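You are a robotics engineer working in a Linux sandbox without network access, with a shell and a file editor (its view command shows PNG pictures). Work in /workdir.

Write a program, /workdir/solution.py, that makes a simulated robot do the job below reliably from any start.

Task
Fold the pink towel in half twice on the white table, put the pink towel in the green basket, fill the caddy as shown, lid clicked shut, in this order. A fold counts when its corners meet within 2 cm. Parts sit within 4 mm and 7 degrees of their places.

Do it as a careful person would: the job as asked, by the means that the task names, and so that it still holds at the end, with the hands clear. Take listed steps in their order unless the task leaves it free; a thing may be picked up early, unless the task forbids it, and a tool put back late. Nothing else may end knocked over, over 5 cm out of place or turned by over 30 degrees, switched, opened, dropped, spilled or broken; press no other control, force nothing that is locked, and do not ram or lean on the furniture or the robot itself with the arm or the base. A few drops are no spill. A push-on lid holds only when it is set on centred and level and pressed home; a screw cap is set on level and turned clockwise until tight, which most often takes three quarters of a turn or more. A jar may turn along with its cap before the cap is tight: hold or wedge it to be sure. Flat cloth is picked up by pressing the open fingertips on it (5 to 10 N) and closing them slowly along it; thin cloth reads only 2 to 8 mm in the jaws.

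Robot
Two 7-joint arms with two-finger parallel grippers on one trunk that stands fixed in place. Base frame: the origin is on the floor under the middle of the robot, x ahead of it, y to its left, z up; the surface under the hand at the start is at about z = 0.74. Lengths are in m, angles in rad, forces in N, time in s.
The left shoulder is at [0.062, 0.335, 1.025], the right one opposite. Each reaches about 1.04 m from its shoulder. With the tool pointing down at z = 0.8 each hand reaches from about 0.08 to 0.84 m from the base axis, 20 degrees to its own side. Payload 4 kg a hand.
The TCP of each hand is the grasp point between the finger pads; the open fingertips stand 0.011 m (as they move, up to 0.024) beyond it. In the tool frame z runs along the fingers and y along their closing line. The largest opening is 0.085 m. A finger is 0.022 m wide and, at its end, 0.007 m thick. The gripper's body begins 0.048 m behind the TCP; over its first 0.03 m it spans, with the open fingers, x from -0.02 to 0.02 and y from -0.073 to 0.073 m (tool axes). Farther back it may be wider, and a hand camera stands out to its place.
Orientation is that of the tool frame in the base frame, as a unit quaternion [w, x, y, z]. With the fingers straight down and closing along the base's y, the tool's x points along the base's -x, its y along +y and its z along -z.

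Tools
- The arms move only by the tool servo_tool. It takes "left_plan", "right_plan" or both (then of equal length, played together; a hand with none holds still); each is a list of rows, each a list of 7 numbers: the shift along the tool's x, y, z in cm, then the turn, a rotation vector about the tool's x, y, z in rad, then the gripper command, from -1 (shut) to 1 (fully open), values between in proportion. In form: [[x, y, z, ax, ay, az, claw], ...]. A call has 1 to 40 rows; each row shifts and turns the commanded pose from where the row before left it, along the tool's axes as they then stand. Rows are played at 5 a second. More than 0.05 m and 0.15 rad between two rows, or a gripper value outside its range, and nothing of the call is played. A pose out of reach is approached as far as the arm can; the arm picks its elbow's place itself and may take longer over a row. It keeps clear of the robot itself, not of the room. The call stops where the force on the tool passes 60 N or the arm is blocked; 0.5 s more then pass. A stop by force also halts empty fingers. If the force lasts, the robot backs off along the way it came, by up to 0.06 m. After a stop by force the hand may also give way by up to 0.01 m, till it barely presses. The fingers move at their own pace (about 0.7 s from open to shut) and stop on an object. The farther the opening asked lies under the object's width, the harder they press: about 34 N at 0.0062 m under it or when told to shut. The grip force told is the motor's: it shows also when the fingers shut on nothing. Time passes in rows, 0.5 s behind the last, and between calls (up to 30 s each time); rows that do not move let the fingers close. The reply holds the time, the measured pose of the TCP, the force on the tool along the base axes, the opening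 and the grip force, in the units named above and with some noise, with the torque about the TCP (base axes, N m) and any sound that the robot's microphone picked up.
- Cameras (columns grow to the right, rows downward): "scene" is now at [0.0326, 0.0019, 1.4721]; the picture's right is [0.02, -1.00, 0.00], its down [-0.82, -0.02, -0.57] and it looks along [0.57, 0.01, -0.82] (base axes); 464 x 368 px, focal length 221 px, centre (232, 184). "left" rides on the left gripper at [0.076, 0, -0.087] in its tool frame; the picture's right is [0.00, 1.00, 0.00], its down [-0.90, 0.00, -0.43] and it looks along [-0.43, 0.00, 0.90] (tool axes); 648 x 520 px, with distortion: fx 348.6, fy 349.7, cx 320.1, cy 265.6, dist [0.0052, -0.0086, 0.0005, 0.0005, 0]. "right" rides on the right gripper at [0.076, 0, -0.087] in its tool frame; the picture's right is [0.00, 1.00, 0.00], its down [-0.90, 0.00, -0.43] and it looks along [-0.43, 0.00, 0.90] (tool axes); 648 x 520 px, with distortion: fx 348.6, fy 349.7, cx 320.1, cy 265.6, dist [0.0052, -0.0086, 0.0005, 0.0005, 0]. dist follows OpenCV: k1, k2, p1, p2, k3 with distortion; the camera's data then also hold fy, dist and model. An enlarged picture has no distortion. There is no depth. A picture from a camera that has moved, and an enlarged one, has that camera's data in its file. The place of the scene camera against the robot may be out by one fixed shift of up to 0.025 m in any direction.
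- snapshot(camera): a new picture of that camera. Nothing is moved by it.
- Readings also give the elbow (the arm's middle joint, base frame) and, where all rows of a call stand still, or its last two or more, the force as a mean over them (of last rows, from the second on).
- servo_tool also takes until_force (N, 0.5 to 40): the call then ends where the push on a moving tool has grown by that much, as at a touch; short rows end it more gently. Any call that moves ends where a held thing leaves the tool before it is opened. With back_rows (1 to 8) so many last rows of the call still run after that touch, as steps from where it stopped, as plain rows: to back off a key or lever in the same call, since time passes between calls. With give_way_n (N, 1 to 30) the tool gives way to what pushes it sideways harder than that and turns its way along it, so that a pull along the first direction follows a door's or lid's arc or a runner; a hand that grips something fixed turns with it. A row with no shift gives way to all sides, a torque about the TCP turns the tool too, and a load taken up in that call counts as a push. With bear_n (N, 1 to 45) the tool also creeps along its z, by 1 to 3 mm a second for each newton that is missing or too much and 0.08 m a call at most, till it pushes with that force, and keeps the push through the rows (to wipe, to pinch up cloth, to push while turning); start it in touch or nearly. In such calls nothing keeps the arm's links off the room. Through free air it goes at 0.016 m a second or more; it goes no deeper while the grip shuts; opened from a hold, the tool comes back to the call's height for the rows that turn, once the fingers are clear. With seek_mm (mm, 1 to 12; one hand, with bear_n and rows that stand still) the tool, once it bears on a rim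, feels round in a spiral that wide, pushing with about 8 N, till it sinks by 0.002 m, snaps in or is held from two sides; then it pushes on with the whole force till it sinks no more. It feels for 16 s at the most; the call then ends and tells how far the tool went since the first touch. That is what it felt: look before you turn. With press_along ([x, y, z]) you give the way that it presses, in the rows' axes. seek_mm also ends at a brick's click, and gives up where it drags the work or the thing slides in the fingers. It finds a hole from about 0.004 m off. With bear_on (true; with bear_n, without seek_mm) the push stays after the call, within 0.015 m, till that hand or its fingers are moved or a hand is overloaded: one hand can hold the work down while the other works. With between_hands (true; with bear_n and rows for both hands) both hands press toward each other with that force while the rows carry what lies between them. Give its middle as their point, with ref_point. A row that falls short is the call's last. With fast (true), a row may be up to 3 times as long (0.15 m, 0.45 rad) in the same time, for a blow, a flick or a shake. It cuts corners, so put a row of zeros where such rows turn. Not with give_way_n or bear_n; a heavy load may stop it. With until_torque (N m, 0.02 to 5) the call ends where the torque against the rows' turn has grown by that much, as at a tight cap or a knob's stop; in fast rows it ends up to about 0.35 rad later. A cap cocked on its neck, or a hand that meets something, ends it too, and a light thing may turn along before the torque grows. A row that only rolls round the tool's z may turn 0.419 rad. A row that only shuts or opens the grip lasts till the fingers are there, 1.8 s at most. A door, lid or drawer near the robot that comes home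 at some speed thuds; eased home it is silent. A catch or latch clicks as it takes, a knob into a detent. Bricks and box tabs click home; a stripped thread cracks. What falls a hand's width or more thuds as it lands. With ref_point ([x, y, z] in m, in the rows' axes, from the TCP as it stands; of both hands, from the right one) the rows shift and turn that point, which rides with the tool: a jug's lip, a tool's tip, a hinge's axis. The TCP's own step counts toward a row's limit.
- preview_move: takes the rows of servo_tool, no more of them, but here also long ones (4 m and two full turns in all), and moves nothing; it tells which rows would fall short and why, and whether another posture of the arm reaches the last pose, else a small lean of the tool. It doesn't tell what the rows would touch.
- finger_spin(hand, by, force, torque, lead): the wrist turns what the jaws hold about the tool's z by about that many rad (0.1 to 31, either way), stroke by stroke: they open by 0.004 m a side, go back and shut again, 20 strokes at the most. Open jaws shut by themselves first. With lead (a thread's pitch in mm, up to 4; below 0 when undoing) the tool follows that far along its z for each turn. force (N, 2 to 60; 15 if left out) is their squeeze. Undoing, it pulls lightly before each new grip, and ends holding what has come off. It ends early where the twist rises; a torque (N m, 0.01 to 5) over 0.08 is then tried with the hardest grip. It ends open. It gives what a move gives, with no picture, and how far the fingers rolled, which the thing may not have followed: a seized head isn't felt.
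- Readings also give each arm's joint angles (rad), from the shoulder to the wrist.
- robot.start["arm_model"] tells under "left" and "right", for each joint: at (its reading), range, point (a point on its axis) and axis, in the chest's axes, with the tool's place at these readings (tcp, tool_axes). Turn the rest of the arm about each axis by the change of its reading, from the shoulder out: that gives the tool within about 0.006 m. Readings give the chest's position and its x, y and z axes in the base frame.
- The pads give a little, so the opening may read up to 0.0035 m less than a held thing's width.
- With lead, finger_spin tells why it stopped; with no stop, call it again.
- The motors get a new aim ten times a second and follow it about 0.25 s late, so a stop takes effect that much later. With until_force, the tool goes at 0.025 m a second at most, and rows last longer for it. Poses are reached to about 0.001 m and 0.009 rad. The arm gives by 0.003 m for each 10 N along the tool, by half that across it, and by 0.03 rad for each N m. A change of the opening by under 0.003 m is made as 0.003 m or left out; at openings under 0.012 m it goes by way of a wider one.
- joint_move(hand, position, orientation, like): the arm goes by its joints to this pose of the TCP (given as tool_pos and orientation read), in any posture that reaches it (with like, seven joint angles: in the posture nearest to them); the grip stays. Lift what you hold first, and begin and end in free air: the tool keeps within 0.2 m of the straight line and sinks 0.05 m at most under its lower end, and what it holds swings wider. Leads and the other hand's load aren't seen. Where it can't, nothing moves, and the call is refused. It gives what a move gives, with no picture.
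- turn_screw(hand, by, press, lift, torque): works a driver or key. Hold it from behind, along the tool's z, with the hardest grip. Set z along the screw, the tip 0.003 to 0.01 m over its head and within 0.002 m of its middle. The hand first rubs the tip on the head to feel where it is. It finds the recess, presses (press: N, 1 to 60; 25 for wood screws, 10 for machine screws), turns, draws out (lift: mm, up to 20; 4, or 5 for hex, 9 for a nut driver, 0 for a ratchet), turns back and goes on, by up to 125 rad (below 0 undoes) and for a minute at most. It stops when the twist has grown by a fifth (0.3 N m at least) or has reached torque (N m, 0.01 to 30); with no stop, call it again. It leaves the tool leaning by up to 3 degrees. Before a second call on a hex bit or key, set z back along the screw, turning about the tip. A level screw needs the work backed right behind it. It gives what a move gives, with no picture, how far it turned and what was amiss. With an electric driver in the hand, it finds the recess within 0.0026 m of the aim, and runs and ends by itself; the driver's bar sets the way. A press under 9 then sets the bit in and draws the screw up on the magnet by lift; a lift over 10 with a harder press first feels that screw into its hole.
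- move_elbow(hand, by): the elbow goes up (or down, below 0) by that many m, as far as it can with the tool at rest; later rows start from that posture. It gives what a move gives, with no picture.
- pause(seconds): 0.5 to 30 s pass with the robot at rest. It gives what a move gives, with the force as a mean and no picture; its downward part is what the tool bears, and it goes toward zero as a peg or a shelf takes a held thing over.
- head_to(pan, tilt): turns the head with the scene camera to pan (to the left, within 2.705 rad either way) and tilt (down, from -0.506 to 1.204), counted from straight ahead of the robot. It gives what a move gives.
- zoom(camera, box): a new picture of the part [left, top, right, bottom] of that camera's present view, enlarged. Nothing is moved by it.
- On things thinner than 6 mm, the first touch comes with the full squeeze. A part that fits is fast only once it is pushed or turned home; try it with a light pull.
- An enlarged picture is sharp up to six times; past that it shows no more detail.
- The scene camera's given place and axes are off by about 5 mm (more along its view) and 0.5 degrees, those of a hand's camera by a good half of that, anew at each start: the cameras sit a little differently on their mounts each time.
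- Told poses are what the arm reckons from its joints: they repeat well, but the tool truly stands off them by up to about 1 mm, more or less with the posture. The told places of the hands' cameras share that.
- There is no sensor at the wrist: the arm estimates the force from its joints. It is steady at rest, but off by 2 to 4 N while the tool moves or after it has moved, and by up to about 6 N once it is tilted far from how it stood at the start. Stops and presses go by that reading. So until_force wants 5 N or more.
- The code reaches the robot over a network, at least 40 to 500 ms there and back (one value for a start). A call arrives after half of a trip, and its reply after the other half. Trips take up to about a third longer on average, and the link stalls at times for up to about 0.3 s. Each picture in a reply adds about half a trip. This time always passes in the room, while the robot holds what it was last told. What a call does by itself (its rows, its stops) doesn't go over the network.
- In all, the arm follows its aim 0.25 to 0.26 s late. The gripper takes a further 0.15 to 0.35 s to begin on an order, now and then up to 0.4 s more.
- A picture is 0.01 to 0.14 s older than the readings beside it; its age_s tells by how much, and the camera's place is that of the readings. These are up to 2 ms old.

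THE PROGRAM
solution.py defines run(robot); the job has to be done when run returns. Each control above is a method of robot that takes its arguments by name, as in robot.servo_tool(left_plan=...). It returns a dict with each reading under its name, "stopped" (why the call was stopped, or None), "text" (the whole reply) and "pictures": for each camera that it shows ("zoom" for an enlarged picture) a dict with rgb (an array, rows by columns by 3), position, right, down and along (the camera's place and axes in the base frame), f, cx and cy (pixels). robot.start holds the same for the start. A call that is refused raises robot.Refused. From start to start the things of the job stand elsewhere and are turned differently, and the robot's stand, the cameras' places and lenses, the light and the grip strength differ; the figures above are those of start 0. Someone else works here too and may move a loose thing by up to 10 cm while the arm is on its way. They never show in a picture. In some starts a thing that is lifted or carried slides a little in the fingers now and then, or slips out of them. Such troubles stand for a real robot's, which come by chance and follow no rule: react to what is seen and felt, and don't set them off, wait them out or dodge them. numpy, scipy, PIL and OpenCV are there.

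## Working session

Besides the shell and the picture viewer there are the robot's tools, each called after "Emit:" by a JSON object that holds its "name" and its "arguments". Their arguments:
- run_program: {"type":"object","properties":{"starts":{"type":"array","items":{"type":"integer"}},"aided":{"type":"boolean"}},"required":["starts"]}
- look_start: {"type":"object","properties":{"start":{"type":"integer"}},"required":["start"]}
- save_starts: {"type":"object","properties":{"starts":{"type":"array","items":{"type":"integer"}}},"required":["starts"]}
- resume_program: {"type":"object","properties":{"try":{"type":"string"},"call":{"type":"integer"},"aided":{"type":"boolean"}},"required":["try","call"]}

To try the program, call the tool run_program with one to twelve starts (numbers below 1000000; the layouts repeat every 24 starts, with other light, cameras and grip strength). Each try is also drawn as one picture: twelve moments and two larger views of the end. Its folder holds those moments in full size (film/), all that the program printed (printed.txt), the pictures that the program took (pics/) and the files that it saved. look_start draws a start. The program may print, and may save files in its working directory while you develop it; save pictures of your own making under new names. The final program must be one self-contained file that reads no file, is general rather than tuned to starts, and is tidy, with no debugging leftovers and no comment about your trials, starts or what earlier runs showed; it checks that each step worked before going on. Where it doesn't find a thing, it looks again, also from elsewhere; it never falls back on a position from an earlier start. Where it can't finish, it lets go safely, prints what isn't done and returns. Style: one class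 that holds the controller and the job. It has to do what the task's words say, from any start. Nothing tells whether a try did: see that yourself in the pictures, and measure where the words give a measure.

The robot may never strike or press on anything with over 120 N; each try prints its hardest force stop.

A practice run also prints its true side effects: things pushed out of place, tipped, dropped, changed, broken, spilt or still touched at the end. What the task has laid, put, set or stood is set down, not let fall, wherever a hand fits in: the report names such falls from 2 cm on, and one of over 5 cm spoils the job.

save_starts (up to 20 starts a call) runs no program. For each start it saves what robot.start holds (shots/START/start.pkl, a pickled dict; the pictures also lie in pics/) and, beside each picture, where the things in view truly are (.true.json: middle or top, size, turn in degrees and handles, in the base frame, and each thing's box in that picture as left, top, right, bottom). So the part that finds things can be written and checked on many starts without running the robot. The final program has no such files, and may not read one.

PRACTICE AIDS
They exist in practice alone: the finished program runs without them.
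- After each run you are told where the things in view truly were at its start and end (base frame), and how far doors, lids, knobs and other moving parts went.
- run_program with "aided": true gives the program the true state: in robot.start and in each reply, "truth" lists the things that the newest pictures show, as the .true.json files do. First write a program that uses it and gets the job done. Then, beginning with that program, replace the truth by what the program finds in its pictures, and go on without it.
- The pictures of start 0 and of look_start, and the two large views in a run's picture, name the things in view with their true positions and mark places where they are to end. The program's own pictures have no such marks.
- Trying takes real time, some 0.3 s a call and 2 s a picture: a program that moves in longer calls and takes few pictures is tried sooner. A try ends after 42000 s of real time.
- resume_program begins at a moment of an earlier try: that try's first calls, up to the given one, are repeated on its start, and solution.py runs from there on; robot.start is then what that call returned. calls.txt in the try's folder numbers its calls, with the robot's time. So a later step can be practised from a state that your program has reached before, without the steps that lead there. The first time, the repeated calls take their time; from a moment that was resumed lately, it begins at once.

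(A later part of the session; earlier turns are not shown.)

```bash
cd /workdir && wc -l src/* && cat src/a_head* src/b1_view* src/b2_things*
```

```text
   75 src/a_head.py
   38 src/b1_view.py
  129 src/b2_things.py
  300 src/b3_see.py
  116 src/b4_cloth.py
  182 src/c_motion.py
   92 src/d_look.py
  411 src/e_towel.py
  322 src/f_parts.py
   35 src/g_whole.py
    2 src/z_run.py
 1702 total
"""Folds the pink towel twice, puts it into the green basket and fills the wash caddy."""
import itertools
import math
import re
from types import SimpleNamespace

import cv2
import numpy as np
from scipy import ndimage, optimize
from scipy.spatial.transform import Rotation

HANDS = ("left", "right")
OTHER = {"left": "right", "right": "left"}
SIDE = {"left": 1.0, "right": -1.0}
UP = np.array([0.0, 0.0, 1.0])

# The robot.
FULL_OPENING = 0.085
WRIST_TO_TCP = 0.3095
UPPER_ARM = 0.4208
FOREARM = 0.3143
WRIST_SPAN = (0.25, 0.715)
WRIST_BEND = 1.98
WRIST_ROLL = 2.85
CAMERA_PLACE = np.array([0.076, 0.0, -0.087])
TRAVEL_Z = 0.99


def unit(v):
    v = np.asarray(v, float)
    return v / max(np.linalg.norm(v), 1e-12)


def wrap(angle, period=2 * math.pi):
    return (angle + period / 2) % period - period / 2


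def heading(v):
    return math.atan2(v[1], v[0])


def way(angle):
    return np.array([math.cos(angle), math.sin(angle)])


def across(v):
    return np.array([-v[1], v[0]])


def at(xy, z):
    return np.array([xy[0], xy[1], z], float)


def turn(vector):
    return Rotation.from_rotvec(vector).as_matrix()


def turn_vector(matrix):
    return Rotation.from_matrix(matrix).as_rotvec()


def tool_axes(yaw, lean=(0.0, 0.0)):
    """A downward tool whose camera stands out towards yaw; lean swings the fingers that way (rad)."""
    return turn([lean[1], -lean[0], 0]) @ turn([0, 0, yaw]) @ np.diag([1.0, -1.0, -1.0])


def yaw_and_lean(axes):
    lean = unit(axes[:2, 2]) * math.acos(np.clip(-axes[2, 2], -1, 1))
    return heading((turn([-lean[1], lean[0], 0]) @ axes)[:, 0]), lean


def claw(opening):
    return float(np.clip(2 * opening / FULL_OPENING - 1, -1, 1))


def camera_axes(picture):
    return np.array([picture["right"], picture["down"], picture["along"]], float)


def lens(picture):
    matrix = np.array([[picture["f"], 0, picture["cx"]], [0, picture.get("fy", picture["f"]), picture["cy"]], [0, 0, 1]])
    return matrix, np.array(picture.get("dist", [0.0] * 5), float)


def project(picture, points):
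    """Pixels of points of the base frame; what lies behind the camera falls far outside the picture."""
    local = (np.asarray(points, float) - picture["position"]) @ camera_axes(picture).T
    matrix, (k1, k2, p1, p2, k3) = lens(picture)
    x, y = (np.clip(local[..., i] / np.maximum(local[..., 2], 1e-4), -2, 2) for i in (0, 1))
    r2 = x * x + y * y
    radial = 1 + r2 * (k1 + r2 * (k2 + r2 * k3))
    x, y = (x * radial + 2 * p1 * x * y + p2 * (r2 + 2 * x * x), y * radial + p1 * (r2 + 2 * y * y) + 2 * p2 * x * y)
    pixels = np.stack([x * matrix[0, 0] + matrix[0, 2], y * matrix[1, 1] + matrix[1, 2]], -1)
    pixels[(local[..., 2] < 0.01) | (r2 > 3)] = -1e4
    return pixels


def rays(picture, pixels):
    flat = cv2.undistortPoints(np.asarray(pixels, float).reshape(-1, 1, 2), *lens(picture)).reshape(-1, 2)
    return np.column_stack([flat, np.ones(len(flat))]) @ camera_axes(picture)


def on_plane(picture, pixels, z):
    lines = rays(picture, pixels)
    return picture["position"] + lines * ((z - picture["position"][2]) / np.minimum(lines[:, 2], -1e-3))[:, None]


def sample(image, pixels, outside=0):
    """The image's values at pixels (rows by columns by 2)."""
    pixels = np.asarray(pixels, np.float32)
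    return cv2.remap(image, pixels[..., 0], pixels[..., 1], cv2.INTER_LINEAR, borderValue=(outside,) * 3)


def loft(rings):
    """Points round a convex body, from rings of (height, half length, half width, corner radius)."""
    angles = np.radians([quarter + step for quarter in (0, 90, 180, 270) for step in (0, 15, 30, 45, 60, 75, 90)])
    signs = np.repeat([[1, 1], [-1, 1], [-1, -1], [1, -1]], 7, axis=0)
    return np.vstack([np.column_stack([signs * [x - r, y - r] + r * np.column_stack([np.cos(angles), np.sin(angles)]),
                                       np.full(len(angles), z)]) for z, x, y, r in rings])


def rounded_box(x, y, height, r):
    edge = [(0, r), (0.3 * r, 0.3 * r), (r, 0)]
    return loft([(z, x - inset, y - inset, r - inset) for rise, inset in edge for z in (rise, height - rise)])


def skin(thing):
    """Points close together all round a thing."""
    return np.vstack([np.linspace(piece, np.roll(piece, -1, 0), 12).reshape(-1, 3) for piece in thing.pieces])


def caddy_edges():
    """The edges of the caddy's top: points, the way from the top over the edge, and whether a hole lies there."""
    found = []
    for middle, half, hole in (((0, 0), CADDY[:2] / 2, 0), (PARTS["dish"].place, (0.0435, 0.0292), 0),
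                               (PARTS["comb"].place, (0.0152, 0.0042), 1)):
        for side in (np.array([1, 0]), np.array([0, 1]), np.array([-1, 0]), np.array([0, -1])):
            length = abs(across(side) @ half) - 0.002
            for s in np.linspace(-length, length, int(length / (0.0015 if hole else 0.003)) + 1):
                found.append([*(middle + side * half + s * across(side)), CADDY[2], *(-side if hole else side), hole])
    for key, radius in (("mug", 0.0266), ("tube", 0.0162), ("brush", 0.0081)):
        for angle in np.linspace(0, 2 * math.pi, 14 + int(700 * radius), endpoint=False):
            found.append([*(PARTS[key].place + radius * way(angle)), CADDY[2], *-way(angle), 1])
    found = np.array(found)
    return found[:, :3], np.column_stack([found[:, 3:5], np.zeros(len(found))]), found[:, 5] > 0


# Colours: the range of hue (degrees) and of saturation.
COLOURS = {"blue": (205, 226, 0.50, 2), "light blue": (172, 217, 0.17, 0.52), "yellow": (38, 66, 0.24, 2),
           "red": (-8, 10, 0.38, 2), "green": (95, 175, 0.22, 2), "brown": (7, 30, 0.22, 0.66),
           "orange": (14, 46, 0.36, 2), "pink": (-42, -7, 0.2, 0.7), "mint": (92, 178, 0.125, 2)}

# The parts in the leaflet's order, each in its own frame with the origin under its foot. pieces: convex bodies;
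# core: points inside its coloured portion; cover: the share of its outline that has its colour; turns: the turns that
# leave it the same (0: all); place: where it goes in the caddy's frame; rim and seat: the heights over the table at
# which its foot goes in and comes to rest; grip: the height of the fingertips over its foot, and its width there;
# facing: the camera's heading against it; nestle: the side of its hole against which it is stood, if it can't stand.
PARTS = {
    "dish": SimpleNamespace(
        name="soap dish", colour="blue", cover=1.0, turns=2, place=np.array([-0.0717, 0.0]),
        rim=0.036, seat=0.030, grip=0.0085, width=0.056, facing=0.0, nestle=0,
        pieces=[np.vstack([rounded_box(0.0422, 0.0277, 0.0135, 0.003), loft([(0.0195, 0.0394, 0.0249, 0.001)])])],
        core=[(x, y, 0.012) for x in (-0.036, -0.012, 0.012, 0.036) for y in (-0.022, 0, 0.022)]),
    "soap": SimpleNamespace(
        name="soap", colour="yellow", cover=1.0, turns=2, place=np.array([-0.0717, 0.0]),
        rim=0.0495, seat=0.034, grip=0.0165, width=0.04, facing=0.0, nestle=0,
        pieces=[rounded_box(0.034, 0.02, 0.027, 0.006)],
        core=[(x, y, 0.018) for x in (-0.029, 0, 0.029) for y in (-0.016, 0, 0.016)]),
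    "lid": SimpleNamespace(
        name="lid", colour="light blue", cover=1.0, turns=2, place=np.array([-0.0717, 0.0]),
        rim=0.0495, seat=0.044, grip=0.005, width=0.056, facing=0.0, nestle=0,
        pieces=[rounded_box(0.0425, 0.028, 0.023, 0.0035)],
        core=[(x, y, 0.018) for x in (-0.037, -0.012, 0.012, 0.037) for y in (-0.023, 0, 0.023)]),
    "mug": SimpleNamespace(
        name="mug", colour="red", cover=1.0, turns=0, place=np.array([0.0092, 0.0]),
        rim=0.036, seat=0.006, grip=0.055, width=0.056, facing=0.0, nestle=0,
        pieces=[loft([(z, r, r, r) for z, r in ((0, 0.022), (0.003, 0.0245), (0.088, 0.0285))])],
        core=[(*(0.021 * way(k * math.pi / 3)), z) for k in range(6) for z in (0.012, 0.078)]),
    "tube": SimpleNamespace(
        name="toothpaste", colour="mint", cover=0.36, turns=2, place=np.array([0.0642, 0.0]),
        rim=0.036, seat=0.006, grip=0.092, width=0.011, facing=0.0, nestle=0,
        pieces=[loft([(0, 0.0135, 0.0118, 0.011), (0.002, 0.015, 0.0132, 0.0125), (0.022, 0.015, 0.0132, 0.0125),
                      (0.043, 0.016, 0.0122, 0.0122), (0.061, 0.0175, 0.0104, 0.0104), (0.124, 0.0225, 0.001, 0.001)])],
        core=[(*(0.011 * way(k * math.pi / 2)), z) for k in range(4) for z in (0.008, 0.052)]
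        + [(x, 0, 0.121) for x in (-0.018, -0.006, 0.006, 0.018)]),
    "comb": SimpleNamespace(
        name="comb", colour="brown", cover=0.8, turns=1, place=np.array([0.103, 0.020]),
        rim=0.036, seat=0.006, grip=0.117, width=0.006, facing=math.pi, nestle=1,
        pieces=[rounded_box(0.014, 0.003, 0.15, 0.002)],
        core=[(x, 0, z) for x in (-0.01, 0, 0.01) for z in (0.045, 0.08, 0.11, 0.143)]),
    "brush": SimpleNamespace(
        name="toothbrush", colour="orange", cover=0.9, turns=1, place=np.array([0.1033, -0.018]),
        rim=0.036, seat=0.006, grip=0.146, width=0.011, facing=math.pi / 2, nestle=-1,
        pieces=[loft([(z, r, r, r) for z, r in ((0, 0.004), (0.004, 0.0065), (0.092, 0.0065), (0.126, 0.0028))]),
                loft([(z, 0.0028, 0.0028, 0.0028) for z in (0.126, 0.151)]),
                rounded_box(0.0054, 0.0028, 0.027, 0.002) + [0, 0, 0.151]],
        core=[(0, 0, z) for z in (0.05, 0.065, 0.08, 0.095, 0.11, 0.13, 0.145)]),
}
THINGS = {**PARTS, "caddy": SimpleNamespace(name="caddy", turns=2, grip=0.008, width=0.078, facing=0.0,
                                            pieces=[rounded_box(0.124, 0.039, 0.036, 0.001)])}
TABLE_Z = 0.74
TRAY_Z = 0.744
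TRAY = np.array([0.24, 0.30])
DISH_ON_TRAY = np.array([-0.054, -0.095])
RIM_Z = 0.78
CLOTH_Z = 0.744
TOWEL = np.array([0.338, 0.258])
CADDY = np.array([0.248, 0.078, 0.036])
CADDY_EDGES = caddy_edges()

# Ways to take a corner of the towel: how far from its tip, with what opening and how leant the fingers come down,
# how deep and how hard, the height under which they have to get, how far they then ease off, the height at which its
# outline lies, and the range of the gap between the shut fingers.
ACROSS = {"depth": 0.738, "force": 14, "ceiling": 0.77, "ease": 0.0, "level": CLOTH_Z, "gaps": (0.0013, 0.03),
          "leans": {"left": 0.15, "right": 0.15}}
GRABS = {name: SimpleNamespace(**{**ACROSS, **values}) for name, values in {
    "first": {"bite": 0.02, "width": 0.045, "depth": 0.7405, "leans": {"left": 0.0}},
    "top": {"bite": 0.04, "width": 0.036, "depth": 0.744, "force": 6, "ceiling": 0.82, "ease": 0.002,
            "gaps": (0.0013, 0.0062), "leans": {"left": 0.0}},
    "single": {"bite": 0.016, "width": 0.058},
    "one layer": {"bite": 0.0, "width": 0.045, "gaps": (0.002, 0.03), "leans": {"left": 0.0, "right": 0.0}},
    "two layers": {"bite": 0.0, "width": 0.06, "gaps": (0.008, 0.03), "leans": {"left": -0.2, "right": -0.2}},
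    "stack": {"bite": 0.055, "width": 0.078, "ceiling": 0.79, "gaps": (0.013, 0.04), "leans": {"left": 0.0}}}.items()}
LANE_MARGINS = (0.042, 0.022)
HELD_GAP = 0.0013
HANGING_LENGTH = 0.405

# The towel's shapes: the size along x and y; the height of the outline; by what share of its area, and how far inward
# and outward, it may miss a rectangle; how much its near half, which the fingers may have creased, counts.
OPEN = SimpleNamespace(size=TOWEL, level=CLOTH_Z, slack=0.16, play=(-0.014, 0.028), near_weight=0.05)
HALVED = SimpleNamespace(size=np.array([0.261, 0.175]), level=0.747, slack=0.12, play=(-0.014, 0.014), near_weight=1.0)
QUARTERED = SimpleNamespace(size=np.array([0.133, 0.175]), level=0.754, slack=0.18, play=(-0.018, 0.018), near_weight=1.0)

# The folds. aside: how far from the middle the hands pinch; lead: how far the pinch is shifted away from the robot,
# since the lower half falls behind as it is laid down; hanging: how far the halves hang down; leans: how the fingers
# point ahead on the way down; end: where in the lane the crease comes to lie.
FIRST_FOLD = SimpleNamespace(aside=0.085, grab=GRABS["one layer"], lead=0.002, hanging=0.155,
                             leans=(1.55, 1.55, 1.55, 1.3, 0.9, 0.7), end=0.08)
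SECOND_FOLD = SimpleNamespace(aside=0.06, grab=GRABS["two layers"], lead=0.001, hanging=0.115,
                              leans=(1.55, 1.55, 1.5, 1.3, 1.0, 0.8), end=0.12)
LAYING = (1.48, 1.12), (1.42, 0.97), (0.97, 0.77), (0.58, 0.45), (0.2, 0.13), (0, 0)
LAG_PER_LEAN = 0.0045
```

```bash
cd /workdir && cat src/e_towel.py
```

```text
    # ------------------------------------------------------------------ the towel

    def in_lane(self, ahead, aside=0.0):
        return np.array([self.lane.front + ahead, self.lane.middle[1] + aside])

    def see_towel(self, z=CLOTH_Z):
        """The towel's outline and corners in a new picture of the scene camera; it looks further afield if need be."""
        for half in (0.26, 0.5):
            self.view = self.overview(self.lane.middle, half)
            outline, corners = towel_in(self.view, self.lane.middle, half + 0.06, z)
            if outline is not None and area(outline) > 0.008 and np.abs(outline.mean(0) - self.lane.middle).max() < half:
                return outline, corners
        raise RuntimeError("the towel is not to be seen")

    def cloth_pose(self, hand, tips, inward, lean=0.15):
        """A waypoint of a hand that holds a corner, from which the cloth runs towards the heading inward."""
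        return self.reaching(hand, tips, inward + self.facing[hand], lean * way(inward))

    def edge_poses(self, middle, z, span, inward=0.0, splay=math.pi / 4):
        """Waypoints of both hands with an edge between them, from which the cloth runs towards the heading inward."""
        return {hand: self.cloth_pose(hand, at(middle + SIDE[hand] * span / 2 * across(way(inward)), z),
                                      inward - SIDE[hand] * max(splay, 0.4 * self.facing[hand])) for hand in HANDS}

    def holds(self, hand):
        return self.opening[hand] == 0 and self.gap(hand) > HELD_GAP

    def carry(self, waypoints, step=0.035):
        """Leads the hands that hold the towel through waypoints, each given by hand, and checks their hold."""
        stop = self.follow({hand: [waypoint[hand] for waypoint in waypoints] for hand in waypoints[0]}, step)
        if not all(self.holds(hand) for hand in waypoints[0]):
            raise RuntimeError("the towel slipped")
        if stop:
            raise RuntimeError(f"the towel could not be carried: {stop}")

    def let_go(self, *hands, width=0.05):
        """Opens the hands slowly, one after the other, and lifts them off the cloth."""
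        for hand in hands:
            place = self.pose(hand)[0]
            self.follow({hand: [(place + 2e-4 * (1 + row) * UP, None, max(opening, self.gap(hand)))
                                for row, opening in enumerate(np.arange(0.012, width + 0.001, 0.005))]}, rest=1)
        self.follow({hand: [(self.pose(hand)[0] + 0.06 * UP, None, None)] for hand in hands}, step=0.025)

    def astride(self, hand, corner, grab, height):
        """A waypoint with the open fingers on both sides of a corner, turned against it no more than the arm needs."""
        spot = corner.tip + grab.bite * corner.inward
        for angle in (0.0, 0.2, -0.2, 0.4, -0.4, 0.6, -0.6, 0.0):
            inward = way(heading(corner.inward) + angle)
            place, axes, _ = self.reaching(hand, at(spot, TABLE_Z), heading(inward) + self.facing[hand],
                                           grab.leans[hand] * inward, grab.width, inward)
            tilt = axes[:2, 2] @ inward
            if self.posture(hand, place, axes)[1] <= 0 and abs(tilt) < 0.6:
                break
        tips = at(spot + 0.03 * max(tilt, 0) * inward, grab.depth + 0.011 * abs(tilt))
        if height:
            return self.reaching(hand, tips + height * UP, *yaw_and_lean(axes), grab.width)
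        return tips - fingertip(grab.width) * axes[:, 2], axes, grab.width

    def seen_anew(self, hand, corner, z):
        """The corner as the hand's own camera shows it."""
        def unlike(other):
            return np.linalg.norm(other.tip - corner.tip) + 0.05 * np.linalg.norm(other.inward - corner.inward)

        found = towel_in(self.picture(hand), corner.tip, 0.17, z)[1]
        if not found or min(map(unlike, found)) > 0.13:
            raise RuntimeError("the towel's corner is gone")
        return min(found, key=unlike)

    def gather(self, hands, grab):
        """Shuts the fingers slowly along the table; two hands draw together by what they gather of their edge."""
        starts, width = {hand: self.pose(hand) for hand in hands}, grab.width
        openings = [*np.arange(width - 0.005, 0.011, -0.005), 0.0, 0.0, 0.0]
        paths = {hand: [] for hand in hands}
        for hand, (place, axes) in starts.items():
            closer = grab.bite / 2 * unit((starts[OTHER[hand]][0] - place) * [1, 1, 0]) if len(hands) == 2 else np.zeros(3)
            for lagging, opening in zip([width, width] + openings, openings):
                back = (fingertip(lagging) - fingertip(width)) * axes[:, 2] + 1e-4 * len(paths[hand]) * axes[:, 0]
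                paths[hand].append((place - back + grab.ease * UP + closer * (1 - opening / width), None, opening))
        for first in range(0, len(openings), 6):
            self.follow({hand: path[first:first + 6] for hand, path in paths.items()}, rest=2 * (first + 6 >= len(openings)))

    def come_over(self, corners, grab):
        """Brings the hands over their corners from their own sides, so that the arms keep clear of each other."""
        for hand, corner in corners.items():
            place, axes, _ = self.astride(hand, corner, grab, 0.09)
            apart = 0.06 * unit(corner.tip - corners[OTHER[hand]].tip) if len(corners) == 2 else np.zeros(2)
            if hand == "right" and self.holds("left"):
                apart[1] -= np.clip(corner.tip[1] - self.lane.right - 0.1, 0, 0.15)
            self.swing(hand, place + at(apart, 0), axes)
            if apart[1] < -0.07:
                self.move(hand, place + at(apart, 0.03), axes)

    def take_corners(self, corners, grab, look=True):
        """Takes a corner of the towel in each of the given hands, with as many layers as the grab is meant for."""
        self.come_over(corners, grab)
        grab = SimpleNamespace(**vars(grab))
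        for attempt in range(3):
            for glance in range(3):
                self.follow({hand: [self.astride(hand, corner, grab, 0.09)] for hand, corner in corners.items()})
                before = corners
                corners = {hand: self.seen_anew(hand, corner, grab.level) if look else corner
                           for hand, corner in before.items()}
                errors = [corners[hand].tip - before[hand].tip for hand in corners]
                if look and attempt == glance == 0:
                    self.scene_errors += [self.scene_shift + error for error in errors if np.linalg.norm(error) < 0.04]
                    self.scene_shift = np.median(self.scene_errors or [self.scene_shift], axis=0)
                if np.linalg.norm(errors, axis=1).max() < 0.03:
                    break
            self.follow({hand: [self.astride(hand, corner, grab, 0.035)] for hand, corner in corners.items()})
            self.follow({hand: [self.astride(hand, corner, grab, 0)] for hand, corner in corners.items()},
                        step=0.005, until_force=grab.force)
            if all(self.tips(hand)[2] < grab.ceiling for hand in corners):
                self.gather(list(corners), grab)
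            gaps = [self.gap(hand) for hand in corners]
            least, most = grab.gaps if attempt < 2 else (HELD_GAP, 0.03)
            if least < min(gaps) and max(gaps) < most:
                self.bite.update({hand: grab.bite for hand in corners})
                return
            self.let_go(*corners, width=grab.width)
            if most < max(gaps) < 0.03:
                grab.ease += 0.003
            else:
                grab.ease, grab.bite, grab.width = grab.ease / 3, grab.bite + 0.004, min(grab.width + 0.008, 0.084)
        raise RuntimeError("the towel's corner could not be gripped")

    def lift_towel(self, hint=None):
        """Hangs the towel from the left hand, by its flattest corner at the front right or near a hinted place."""
        def doubt(corner):
            distance = corner.tip.sum() if hint is None else np.linalg.norm(corner.tip - hint)
            return corner.flaw / 0.0007 + abs(corner.angle - 1.54) / 0.2 + distance / 0.06

        tried = []
        for attempt in range(5):
            self.park(*HANDS)
            outline, corners = self.see_towel()
            corners = [corner for corner in corners if all(math.dist(corner.tip, tip) > 0.03 for tip in tried)]
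            try:
                if attempt >= 2 or not corners:
                    corner = SimpleNamespace(tip=outline.mean(0) + [0, GRABS["top"].bite], inward=way(-math.pi / 2))
                    return self.lift_by(corner, GRABS["top"], outline.mean(0), look=False)
                corner = min(corners, key=doubt)
                tried.append(corner.tip)
                return self.lift_by(corner, GRABS["first"], outline.mean(0))
            except RuntimeError as setback:
                print("Trying again:", setback)
                self.hands_free()
        raise RuntimeError("the towel could not be lifted")

    def lift_by(self, corner, grab, middle, look=True):
        grab = SimpleNamespace(**vars(grab))
        self.facing["left"] = math.pi * (abs(self.roll("left", at(corner.tip, 0.8), tool_axes(heading(corner.inward)))) > 2.55)
        while grab.bite < 0.05 and (corner.tip + grab.bite * corner.inward)[1] < self.lane.right + 0.02:
            grab.bite += 0.005
        self.take_corners({"left": corner}, grab, look)
        self.hang_aside(middle)

    def hang_aside(self, middle):
        """Lifts the towel over its middle, and then out of the right hand's way."""
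        tips, inward = self.tips("left"), yaw_and_lean(self.pose("left")[1])[0] - self.facing["left"]
        self.carry([{"left": self.cloth_pose("left", place, angle, 0.0)} for place, angle in (
            (at(tips[:2] + 0.3 * (middle - tips[:2]), max(tips[2], 0.87)), inward), (at(middle, 1.08), inward),
            (at(self.in_lane(0.08, 0.05), 1.19), -math.pi / 2), (at(self.in_lane(0.08, 0.22), 1.19), -math.pi / 2))],
            0.045)

    def trail(self, length):
        """Drags the towel, which hangs down that far, to the left over the table; gives its outline and its corners."""
        self.park("right")
        self.carry([{"left": self.cloth_pose("left", at(self.in_lane(0.12, aside * length - 0.11), TABLE_Z + up * length),
                                             -math.pi / 2, 0.0)}
                    for aside, up in ((0, 1.09), (0, 1), (0.27, 0.89), (0.89, 0.47))], 0.04)
        return self.see_towel()

    def opposite_corner(self, other_end):
        """Lays out the corner opposite the one by which the towel hangs; while it hangs by none, takes its other end."""
        for _ in range(5):
            outline, corners = self.trail(HANGING_LENGTH)
            corners = sorted((corner for corner in corners if corner.angle < 2.0 and corner.tip[1] < self.lane.middle[1] + 0.1),
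                             key=lambda corner: corner.tip[1])
            lengths = [math.dist(at(corner.tip, CLOTH_Z), self.tips("left")) + self.bite["left"] for corner in corners]
            if lengths and lengths[0] > max([0.36] + [length + 0.03 for length in lengths[1:]]) and not other_end:
                return corners[0]
            end, other_end = outline[np.argmin(outline[:, 1])], False
            if end[1] > self.lane.middle[1] + 0.04:
                length = math.dist(at(end, CLOTH_Z), self.tips("left")) + 0.03
                self.hang_aside(self.in_lane(0.12, 0.1))
                outline = self.trail(length)[0]
                end = outline[np.argmin(outline[:, 1])]
            self.carry([{"left": self.cloth_pose("left", at(self.tips("left")[:2] + [0, 0.03], 0.795), -math.pi / 2, 0.0)}])
            self.let_go("left")
            self.lift_towel(end)
        raise RuntimeError("the towel's opposite corner does not lie free")

    def hang_anew(self):
        """After a setback, hangs the towel from the left hand again; a folded one by its top layer's corner."""
        if self.holds("right") or self.tips("right")[2] < TRAVEL_Z:
            self.follow({"right": [(None, None, max(0.04, self.gap("right")))]}, rest=2)
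            self.shift("right", [-0.01, -0.05, 0.06], step=0.025)
        self.park("right")
        corner, self.stack = self.stack, None
        if self.holds("left"):
            self.hang_aside(self.in_lane(0.12))
        elif corner is not None:
            self.lift_by(corner, GRABS["top"], corner.tip + 0.1 * corner.inward, look=False)
        else:
            self.lift_towel()

    def spread_out(self, opposite):
        """From the towel hanging by one corner, by way of a triangle, to the towel lying open."""
        self.facing["right"] = 0.0
        self.take_corners({"right": opposite}, GRABS["single"])
        span = np.linalg.norm(TOWEL) - sum(self.bite.values()) - 0.004
        stations = [(0.11, 0.88, 0.82), (0.08, 0.99, 0.9), (-0.01, 0.975, 1), (0.01, 0.94, 1)]
        for _ in range(2):
            self.carry([self.edge_poses(self.in_lane(ahead, span / 2 - 0.15) + self.nearer(), z, share * span,
                                        splay=math.pi / 2)
                        for ahead, z, share in stations + [(0.24, 0.8, 1), (0.26, 0.79, 1)]])
            hand, corner = self.upper_corner()
            if corner is not None:
                self.let_go(hand)
                self.facing[hand] = 0.0
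                self.take_corners({hand: corner}, GRABS["single"])
                return self.hang_and_lay()
            edge = max(-0.1, 0.24 - self.lane.front - self.nearer()[0])
            stations = [(0.16, 0.99, 0.95), (edge, 0.99, 1), (edge, 0.925, 1), (0.0, 0.92, 1)]
        raise RuntimeError("the towel did not open into a triangle")

    def nearer(self):
        """By how much the triangle is laid off the lane, so that the right hand reaches its free corners."""
        arm = self.in_lane(0.13, 0.075) - self.shoulder["right"][:2]
        return -max(np.linalg.norm(arm) - 0.79, 0) * unit(arm)

    def upper_corner(self):
        """The hand at the end of the long edge of the triangle's upper flap, and that flap's free corner, if it shows."""
        found = [(0.005, None, None)]
        for corner, hand in itertools.product(self.see_towel()[1], HANDS):
            edge = self.tips(hand)[:2] - corner.tip
            lengths = [np.linalg.norm(self.tips(end)[:2] - corner.tip) + self.bite[end] for end in (hand, OTHER[hand])]
            if np.abs(lengths - TOWEL + 0.015).sum() < 0.07:
                found.append((crease(self.view, corner.tip + 0.35 * edge, corner.tip + 0.65 * edge), hand, corner))
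        return max(found, key=lambda candidate: candidate[0])[1:]

    def span(self):
        """How far apart the hands are when a short edge is straight between them."""
        return TOWEL[1] - 0.72 * sum(self.bite.values()) - 0.011

    def hang_and_lay(self):
        """Lifts the towel by the short edge between the hands and lays it down till it lies flat and free.

        Drawn away from the robot it shows its other edge; drawn back, the edge between the hands lies flat too.
        """
        def through(*stations):
            return [self.edge_poses(self.in_lane(ahead), z, self.span()) for ahead, z in stations]

        for _ in range(3):
            left, right = (self.tips(hand)[:2] for hand in HANDS)
            middle, inward = (left + right) / 2, heading(left - right) - math.pi / 2
            start = min(np.linalg.norm(left - right), self.span())
            self.carry([self.edge_poses(middle + 0.02 * way(inward), 0.83, start, inward),
                        self.edge_poses((middle + self.in_lane(0.15)) / 2, 0.96, start, inward / 2)]
                       + through((0.12, 1.11), (-0.03, 1.11), (-0.02, 1.07), (0.285, 0.835)))
            left, right = self.near_corners()
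            if left is not None and (left.tip[0] + right.tip[0]) / 2 < self.in_lane(0.085)[0]:
                break
        else:
            raise RuntimeError("the towel does not come to lie flat")
        self.carry(through((0.2, 0.97), (0.22, 1.1), (0.35, 1.1)))
        self.call("pause", seconds=1.0)
        self.carry(through((0.345, 1.07), (0.22, 0.985), (0.05, 0.83), (0.0, 0.768)), 0.03)
        self.let_go("right", "left")

    def near_corners(self):
        """The left and the right corner of the open towel's near edge, if that lies flat."""
        corners = self.see_towel()[1]
        left, right = (min((corner for corner in corners if abs(corner.angle - math.pi / 2) < 0.35
                            and corner.inward @ way(-SIDE[hand] * math.pi / 4) > 0.8),
                           key=lambda corner: corner.tip[0], default=None) for hand in HANDS)
        if left is None or right is None or abs(math.dist(left.tip, right.tip) - TOWEL[1]) > 0.025:
            return None, None
        return left, right

    def rectangle(self, middle, shape):
        """The corners of the towel, which has to lie as a rectangle of that shape; counter-clockwise from the near left.

        It takes two pictures with the hand turned differently, so that the way its camera sits cancels out.
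        """
        self.park("right")
        found, turns = [], []
        for yaw in (0.4, -math.pi / 2):
            picture = self.look("left", at(middle + [0.2 * shape.size[0], 0], shape.level), 0.16 + 0.7 * max(shape.size), yaw)
            fit, even = rectangle_in(picture, middle, shape)
            if not even:
                raise RuntimeError("the towel does not lie as an even rectangle")
            middle = fit[:2]
            found.append(fit)
            turns.append(np.exp(1j * yaw_and_lean(self.pose("left")[1])[0]))
        places = np.array(found)[:, :2] @ [1, 1j]
        middle = (places[0] * turns[1] - places[1] * turns[0]) / (turns[1] - turns[0])
        return placed(standing([middle.real, middle.imag], 0, np.mean(found, 0)[2]),
                      np.array([[-1, 1, 0], [-1, -1, 0], [1, -1, 0], [1, 1, 0]]) * at(shape.size / 2, 0))[:, :2]

    def fold(self, plan, corners):
        """Pinches the towel across its middle, lifts it so that both halves hang, and lays these down on each other.

        They are drawn towards the robot as they come down. The fingers point along the table while the ends land, as
        far as the arms allow, so that the lower layers don't fall behind round a bend.
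        """
        path = [self.crease_poses(plan, at(self.in_lane(plan.end + back * plan.hanging), 0.755 + up * plan.hanging),
                                  0.0, lean) for (back, up), lean in zip(LAYING, plan.leans)]
        bend = np.mean([math.atan2(-waypoint["left"][1][2, 2], waypoint["left"][1][0, 2]) for waypoint in path[1:3]])
        ahead = heading(corners[2:].mean(0) - corners[:2].mean(0))
        middle = corners.mean(0) + (plan.lead + LAG_PER_LEAN * bend) * way(ahead)
        self.facing, self.stack = {hand: 0.0 for hand in HANDS}, None
        outward = {hand: SIDE[hand] * across(way(ahead)) for hand in HANDS}
        self.take_corners({hand: SimpleNamespace(tip=middle + plan.aside * outward[hand], inward=outward[hand])
                           for hand in HANDS}, plan.grab, look=False)
        self.carry([self.crease_poses(plan, at(middle, z), ahead, 0.0) for z in (0.8, 0.78 + plan.hanging)] + path[:1], 0.02)
        self.call("pause", seconds=1.0)
        self.carry(path[1:], 0.02)
        starts = {hand: self.pose(hand) for hand in HANDS}
        self.follow({hand: [(place + (0.006 + 1e-4 * row) * UP, None, self.gap(hand) + 0.022) for row in range(3)]
                     + [(place - 0.05 * axes[:, 2], None, None)] for hand, (place, axes) in starts.items()}, step=0.01)

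    def crease_poses(self, plan, middle, ahead, lean):
        """Waypoints of the hands that hold a crease; their fingers point ahead by lean, or as far as the arms allow."""
        yaws = {hand: ahead + SIDE[hand] * math.pi / 2 for hand in HANDS}
        tips = {hand: middle + at(plan.aside * way(yaws[hand]), 0) for hand in HANDS}
        for lean in np.arange(lean, 0.0, -0.05):
            axes = {hand: tool_axes(yaws[hand], lean * way(ahead)) @ turn([0, plan.grab.leans[hand], 0]) for hand in HANDS}
            poses = {hand: (tips[hand] - fingertip(0) * axes[hand][:, 2], axes[hand], 0.0) for hand in HANDS}
            if max(self.posture(hand, *poses[hand][:2])[1] for hand in HANDS) <= 0:
                return poses
        return {hand: self.reaching(hand, tips[hand], yaw, plan.grab.leans[hand] * way(yaw), along=way(yaw))
                for hand, yaw in yaws.items()}

    def turn_round(self, middle):
        """Turns the halved towel on the table by a quarter turn, under the open fingertips."""
        self.park("right")
        start = self.reaching("left", at(middle, 0.8), 0.0, opening=FULL_OPENING)
        self.swing("left", *start)
        self.move("left", *start)
        self.move("left", *self.reaching("left", at(middle, 0.747), 0.0, opening=FULL_OPENING), step=0.005, until_force=7)
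        self.follow({"left": [self.reaching("left", self.tips("left"), -yaw, opening=FULL_OPENING)
                              for yaw in np.linspace(0, math.pi / 2, 17)[1:]]}, rest=1)
        self.shift("left", 0.05 * UP, step=0.015)

    def corner_view(self, corner):
        """A picture from straight above a corner of the folded towel."""
        place, axes, _ = self.reaching("left", at(corner.tip + [0, 0.075], 0.86), -math.pi / 2, opening=FULL_OPENING)
        self.swing("left", place, axes, FULL_OPENING)
        self.move("left", place, axes)
        return self.picture("left")

    def check_corners(self, corner, limit):
        """Finds the folded towel's open corner near a place, and checks that its layers meet there."""
        for _ in range(2):
            picture, before = self.corner_view(corner), corner.tip
            for reach in (0.045, 0.015):
                ahead, over = way(heading(corner.inward) + math.pi / 4), way(heading(corner.inward) + 3 * math.pi / 4)
                left = border(picture, corner.tip + 0.01 * ahead, corner.tip + 0.1 * ahead, reach, 0.753)
                near = border(picture, corner.tip - 0.13 * over, corner.tip - 0.01 * over, reach, 0.753)
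                if left is None or near is None:
                    raise RuntimeError("the folded towel's edges are not to be seen")
                ways = unit(left[1] - left[0]), unit(near[0] - near[1])
                along = np.linalg.solve(np.column_stack([ways[0], -ways[1]]), near[0] - left[0])[0]
                corner = SimpleNamespace(tip=left[0] + along * ways[0], inward=unit(ways[0] + ways[1]))
            if math.dist(corner.tip, before) < 0.02:
                break
        self.stack = corner
        return corner

    def fold_and_stow(self):
        """Folds the towel twice and lays it into the basket; after any setback it is hung up and spread out again."""
        self.lift_towel()
        self.move_caddy()
        unopened = 0
        for attempt in range(10):
            try:
                if attempt:
                    self.hang_anew()
                unopened += 1
                self.spread_out(self.opposite_corner(other_end=unopened % 3 == 0))
                unopened = 0
                return self.fold_twice()
            except (RuntimeError, self.robot.Refused) as setback:
                print("Starting again with the towel:", setback)
        raise RuntimeError("the towel is not folded")

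    def fold_twice(self):
        self.fold(FIRST_FOLD, self.rectangle(self.in_lane(0.16), OPEN))
        middle = self.in_lane(FIRST_FOLD.end + 0.072)
        self.turn_round(middle)
        corners = self.rectangle(middle, HALVED)
        self.stack = corner_at(corners, 2)
        self.fold(SECOND_FOLD, corners)
        self.stack = corner_at(self.rectangle(self.in_lane(SECOND_FOLD.end + 0.05), QUARTERED), 2)
        corner = self.check_corners(self.stack, 0.02)
        self.find_basket(self.basket[0])
        self.check_corners(self.put_in_basket(corner), 0.02)

    def put_in_basket(self, corner):
        """Carries the folded towel by its four corners and lays it into the basket; gives where these then lie."""
        middle, _, yaw = self.basket
        self.facing["left"], self.stack = math.pi, None
        self.take_corners({"left": corner}, GRABS["stack"], look=False)
        tips, inward = self.tips("left"), yaw + 0.75 * math.pi
        end = placed(standing(middle, 0, yaw), [0.062, -0.07, 0])[:2] + self.bite["left"] * way(inward)
        self.carry([{"left": self.reaching("left", at(place, z), angle + math.pi)} for place, z, angle in (
            (tips[:2], 0.8, heading(corner.inward)), (tips[:2] + 0.04 * corner.inward, 0.95, inward),
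            (end + 0.11 * way(inward), 0.95, inward), (end + 0.11 * way(inward), 0.9, inward),
            (end + 0.02 * way(inward), 0.8, inward), (end, tips[2] + 0.006, inward))], 0.025)
        self.let_go("left", width=GRABS["stack"].width)
        return SimpleNamespace(tip=end - self.bite["left"] * way(inward), inward=way(inward))
```

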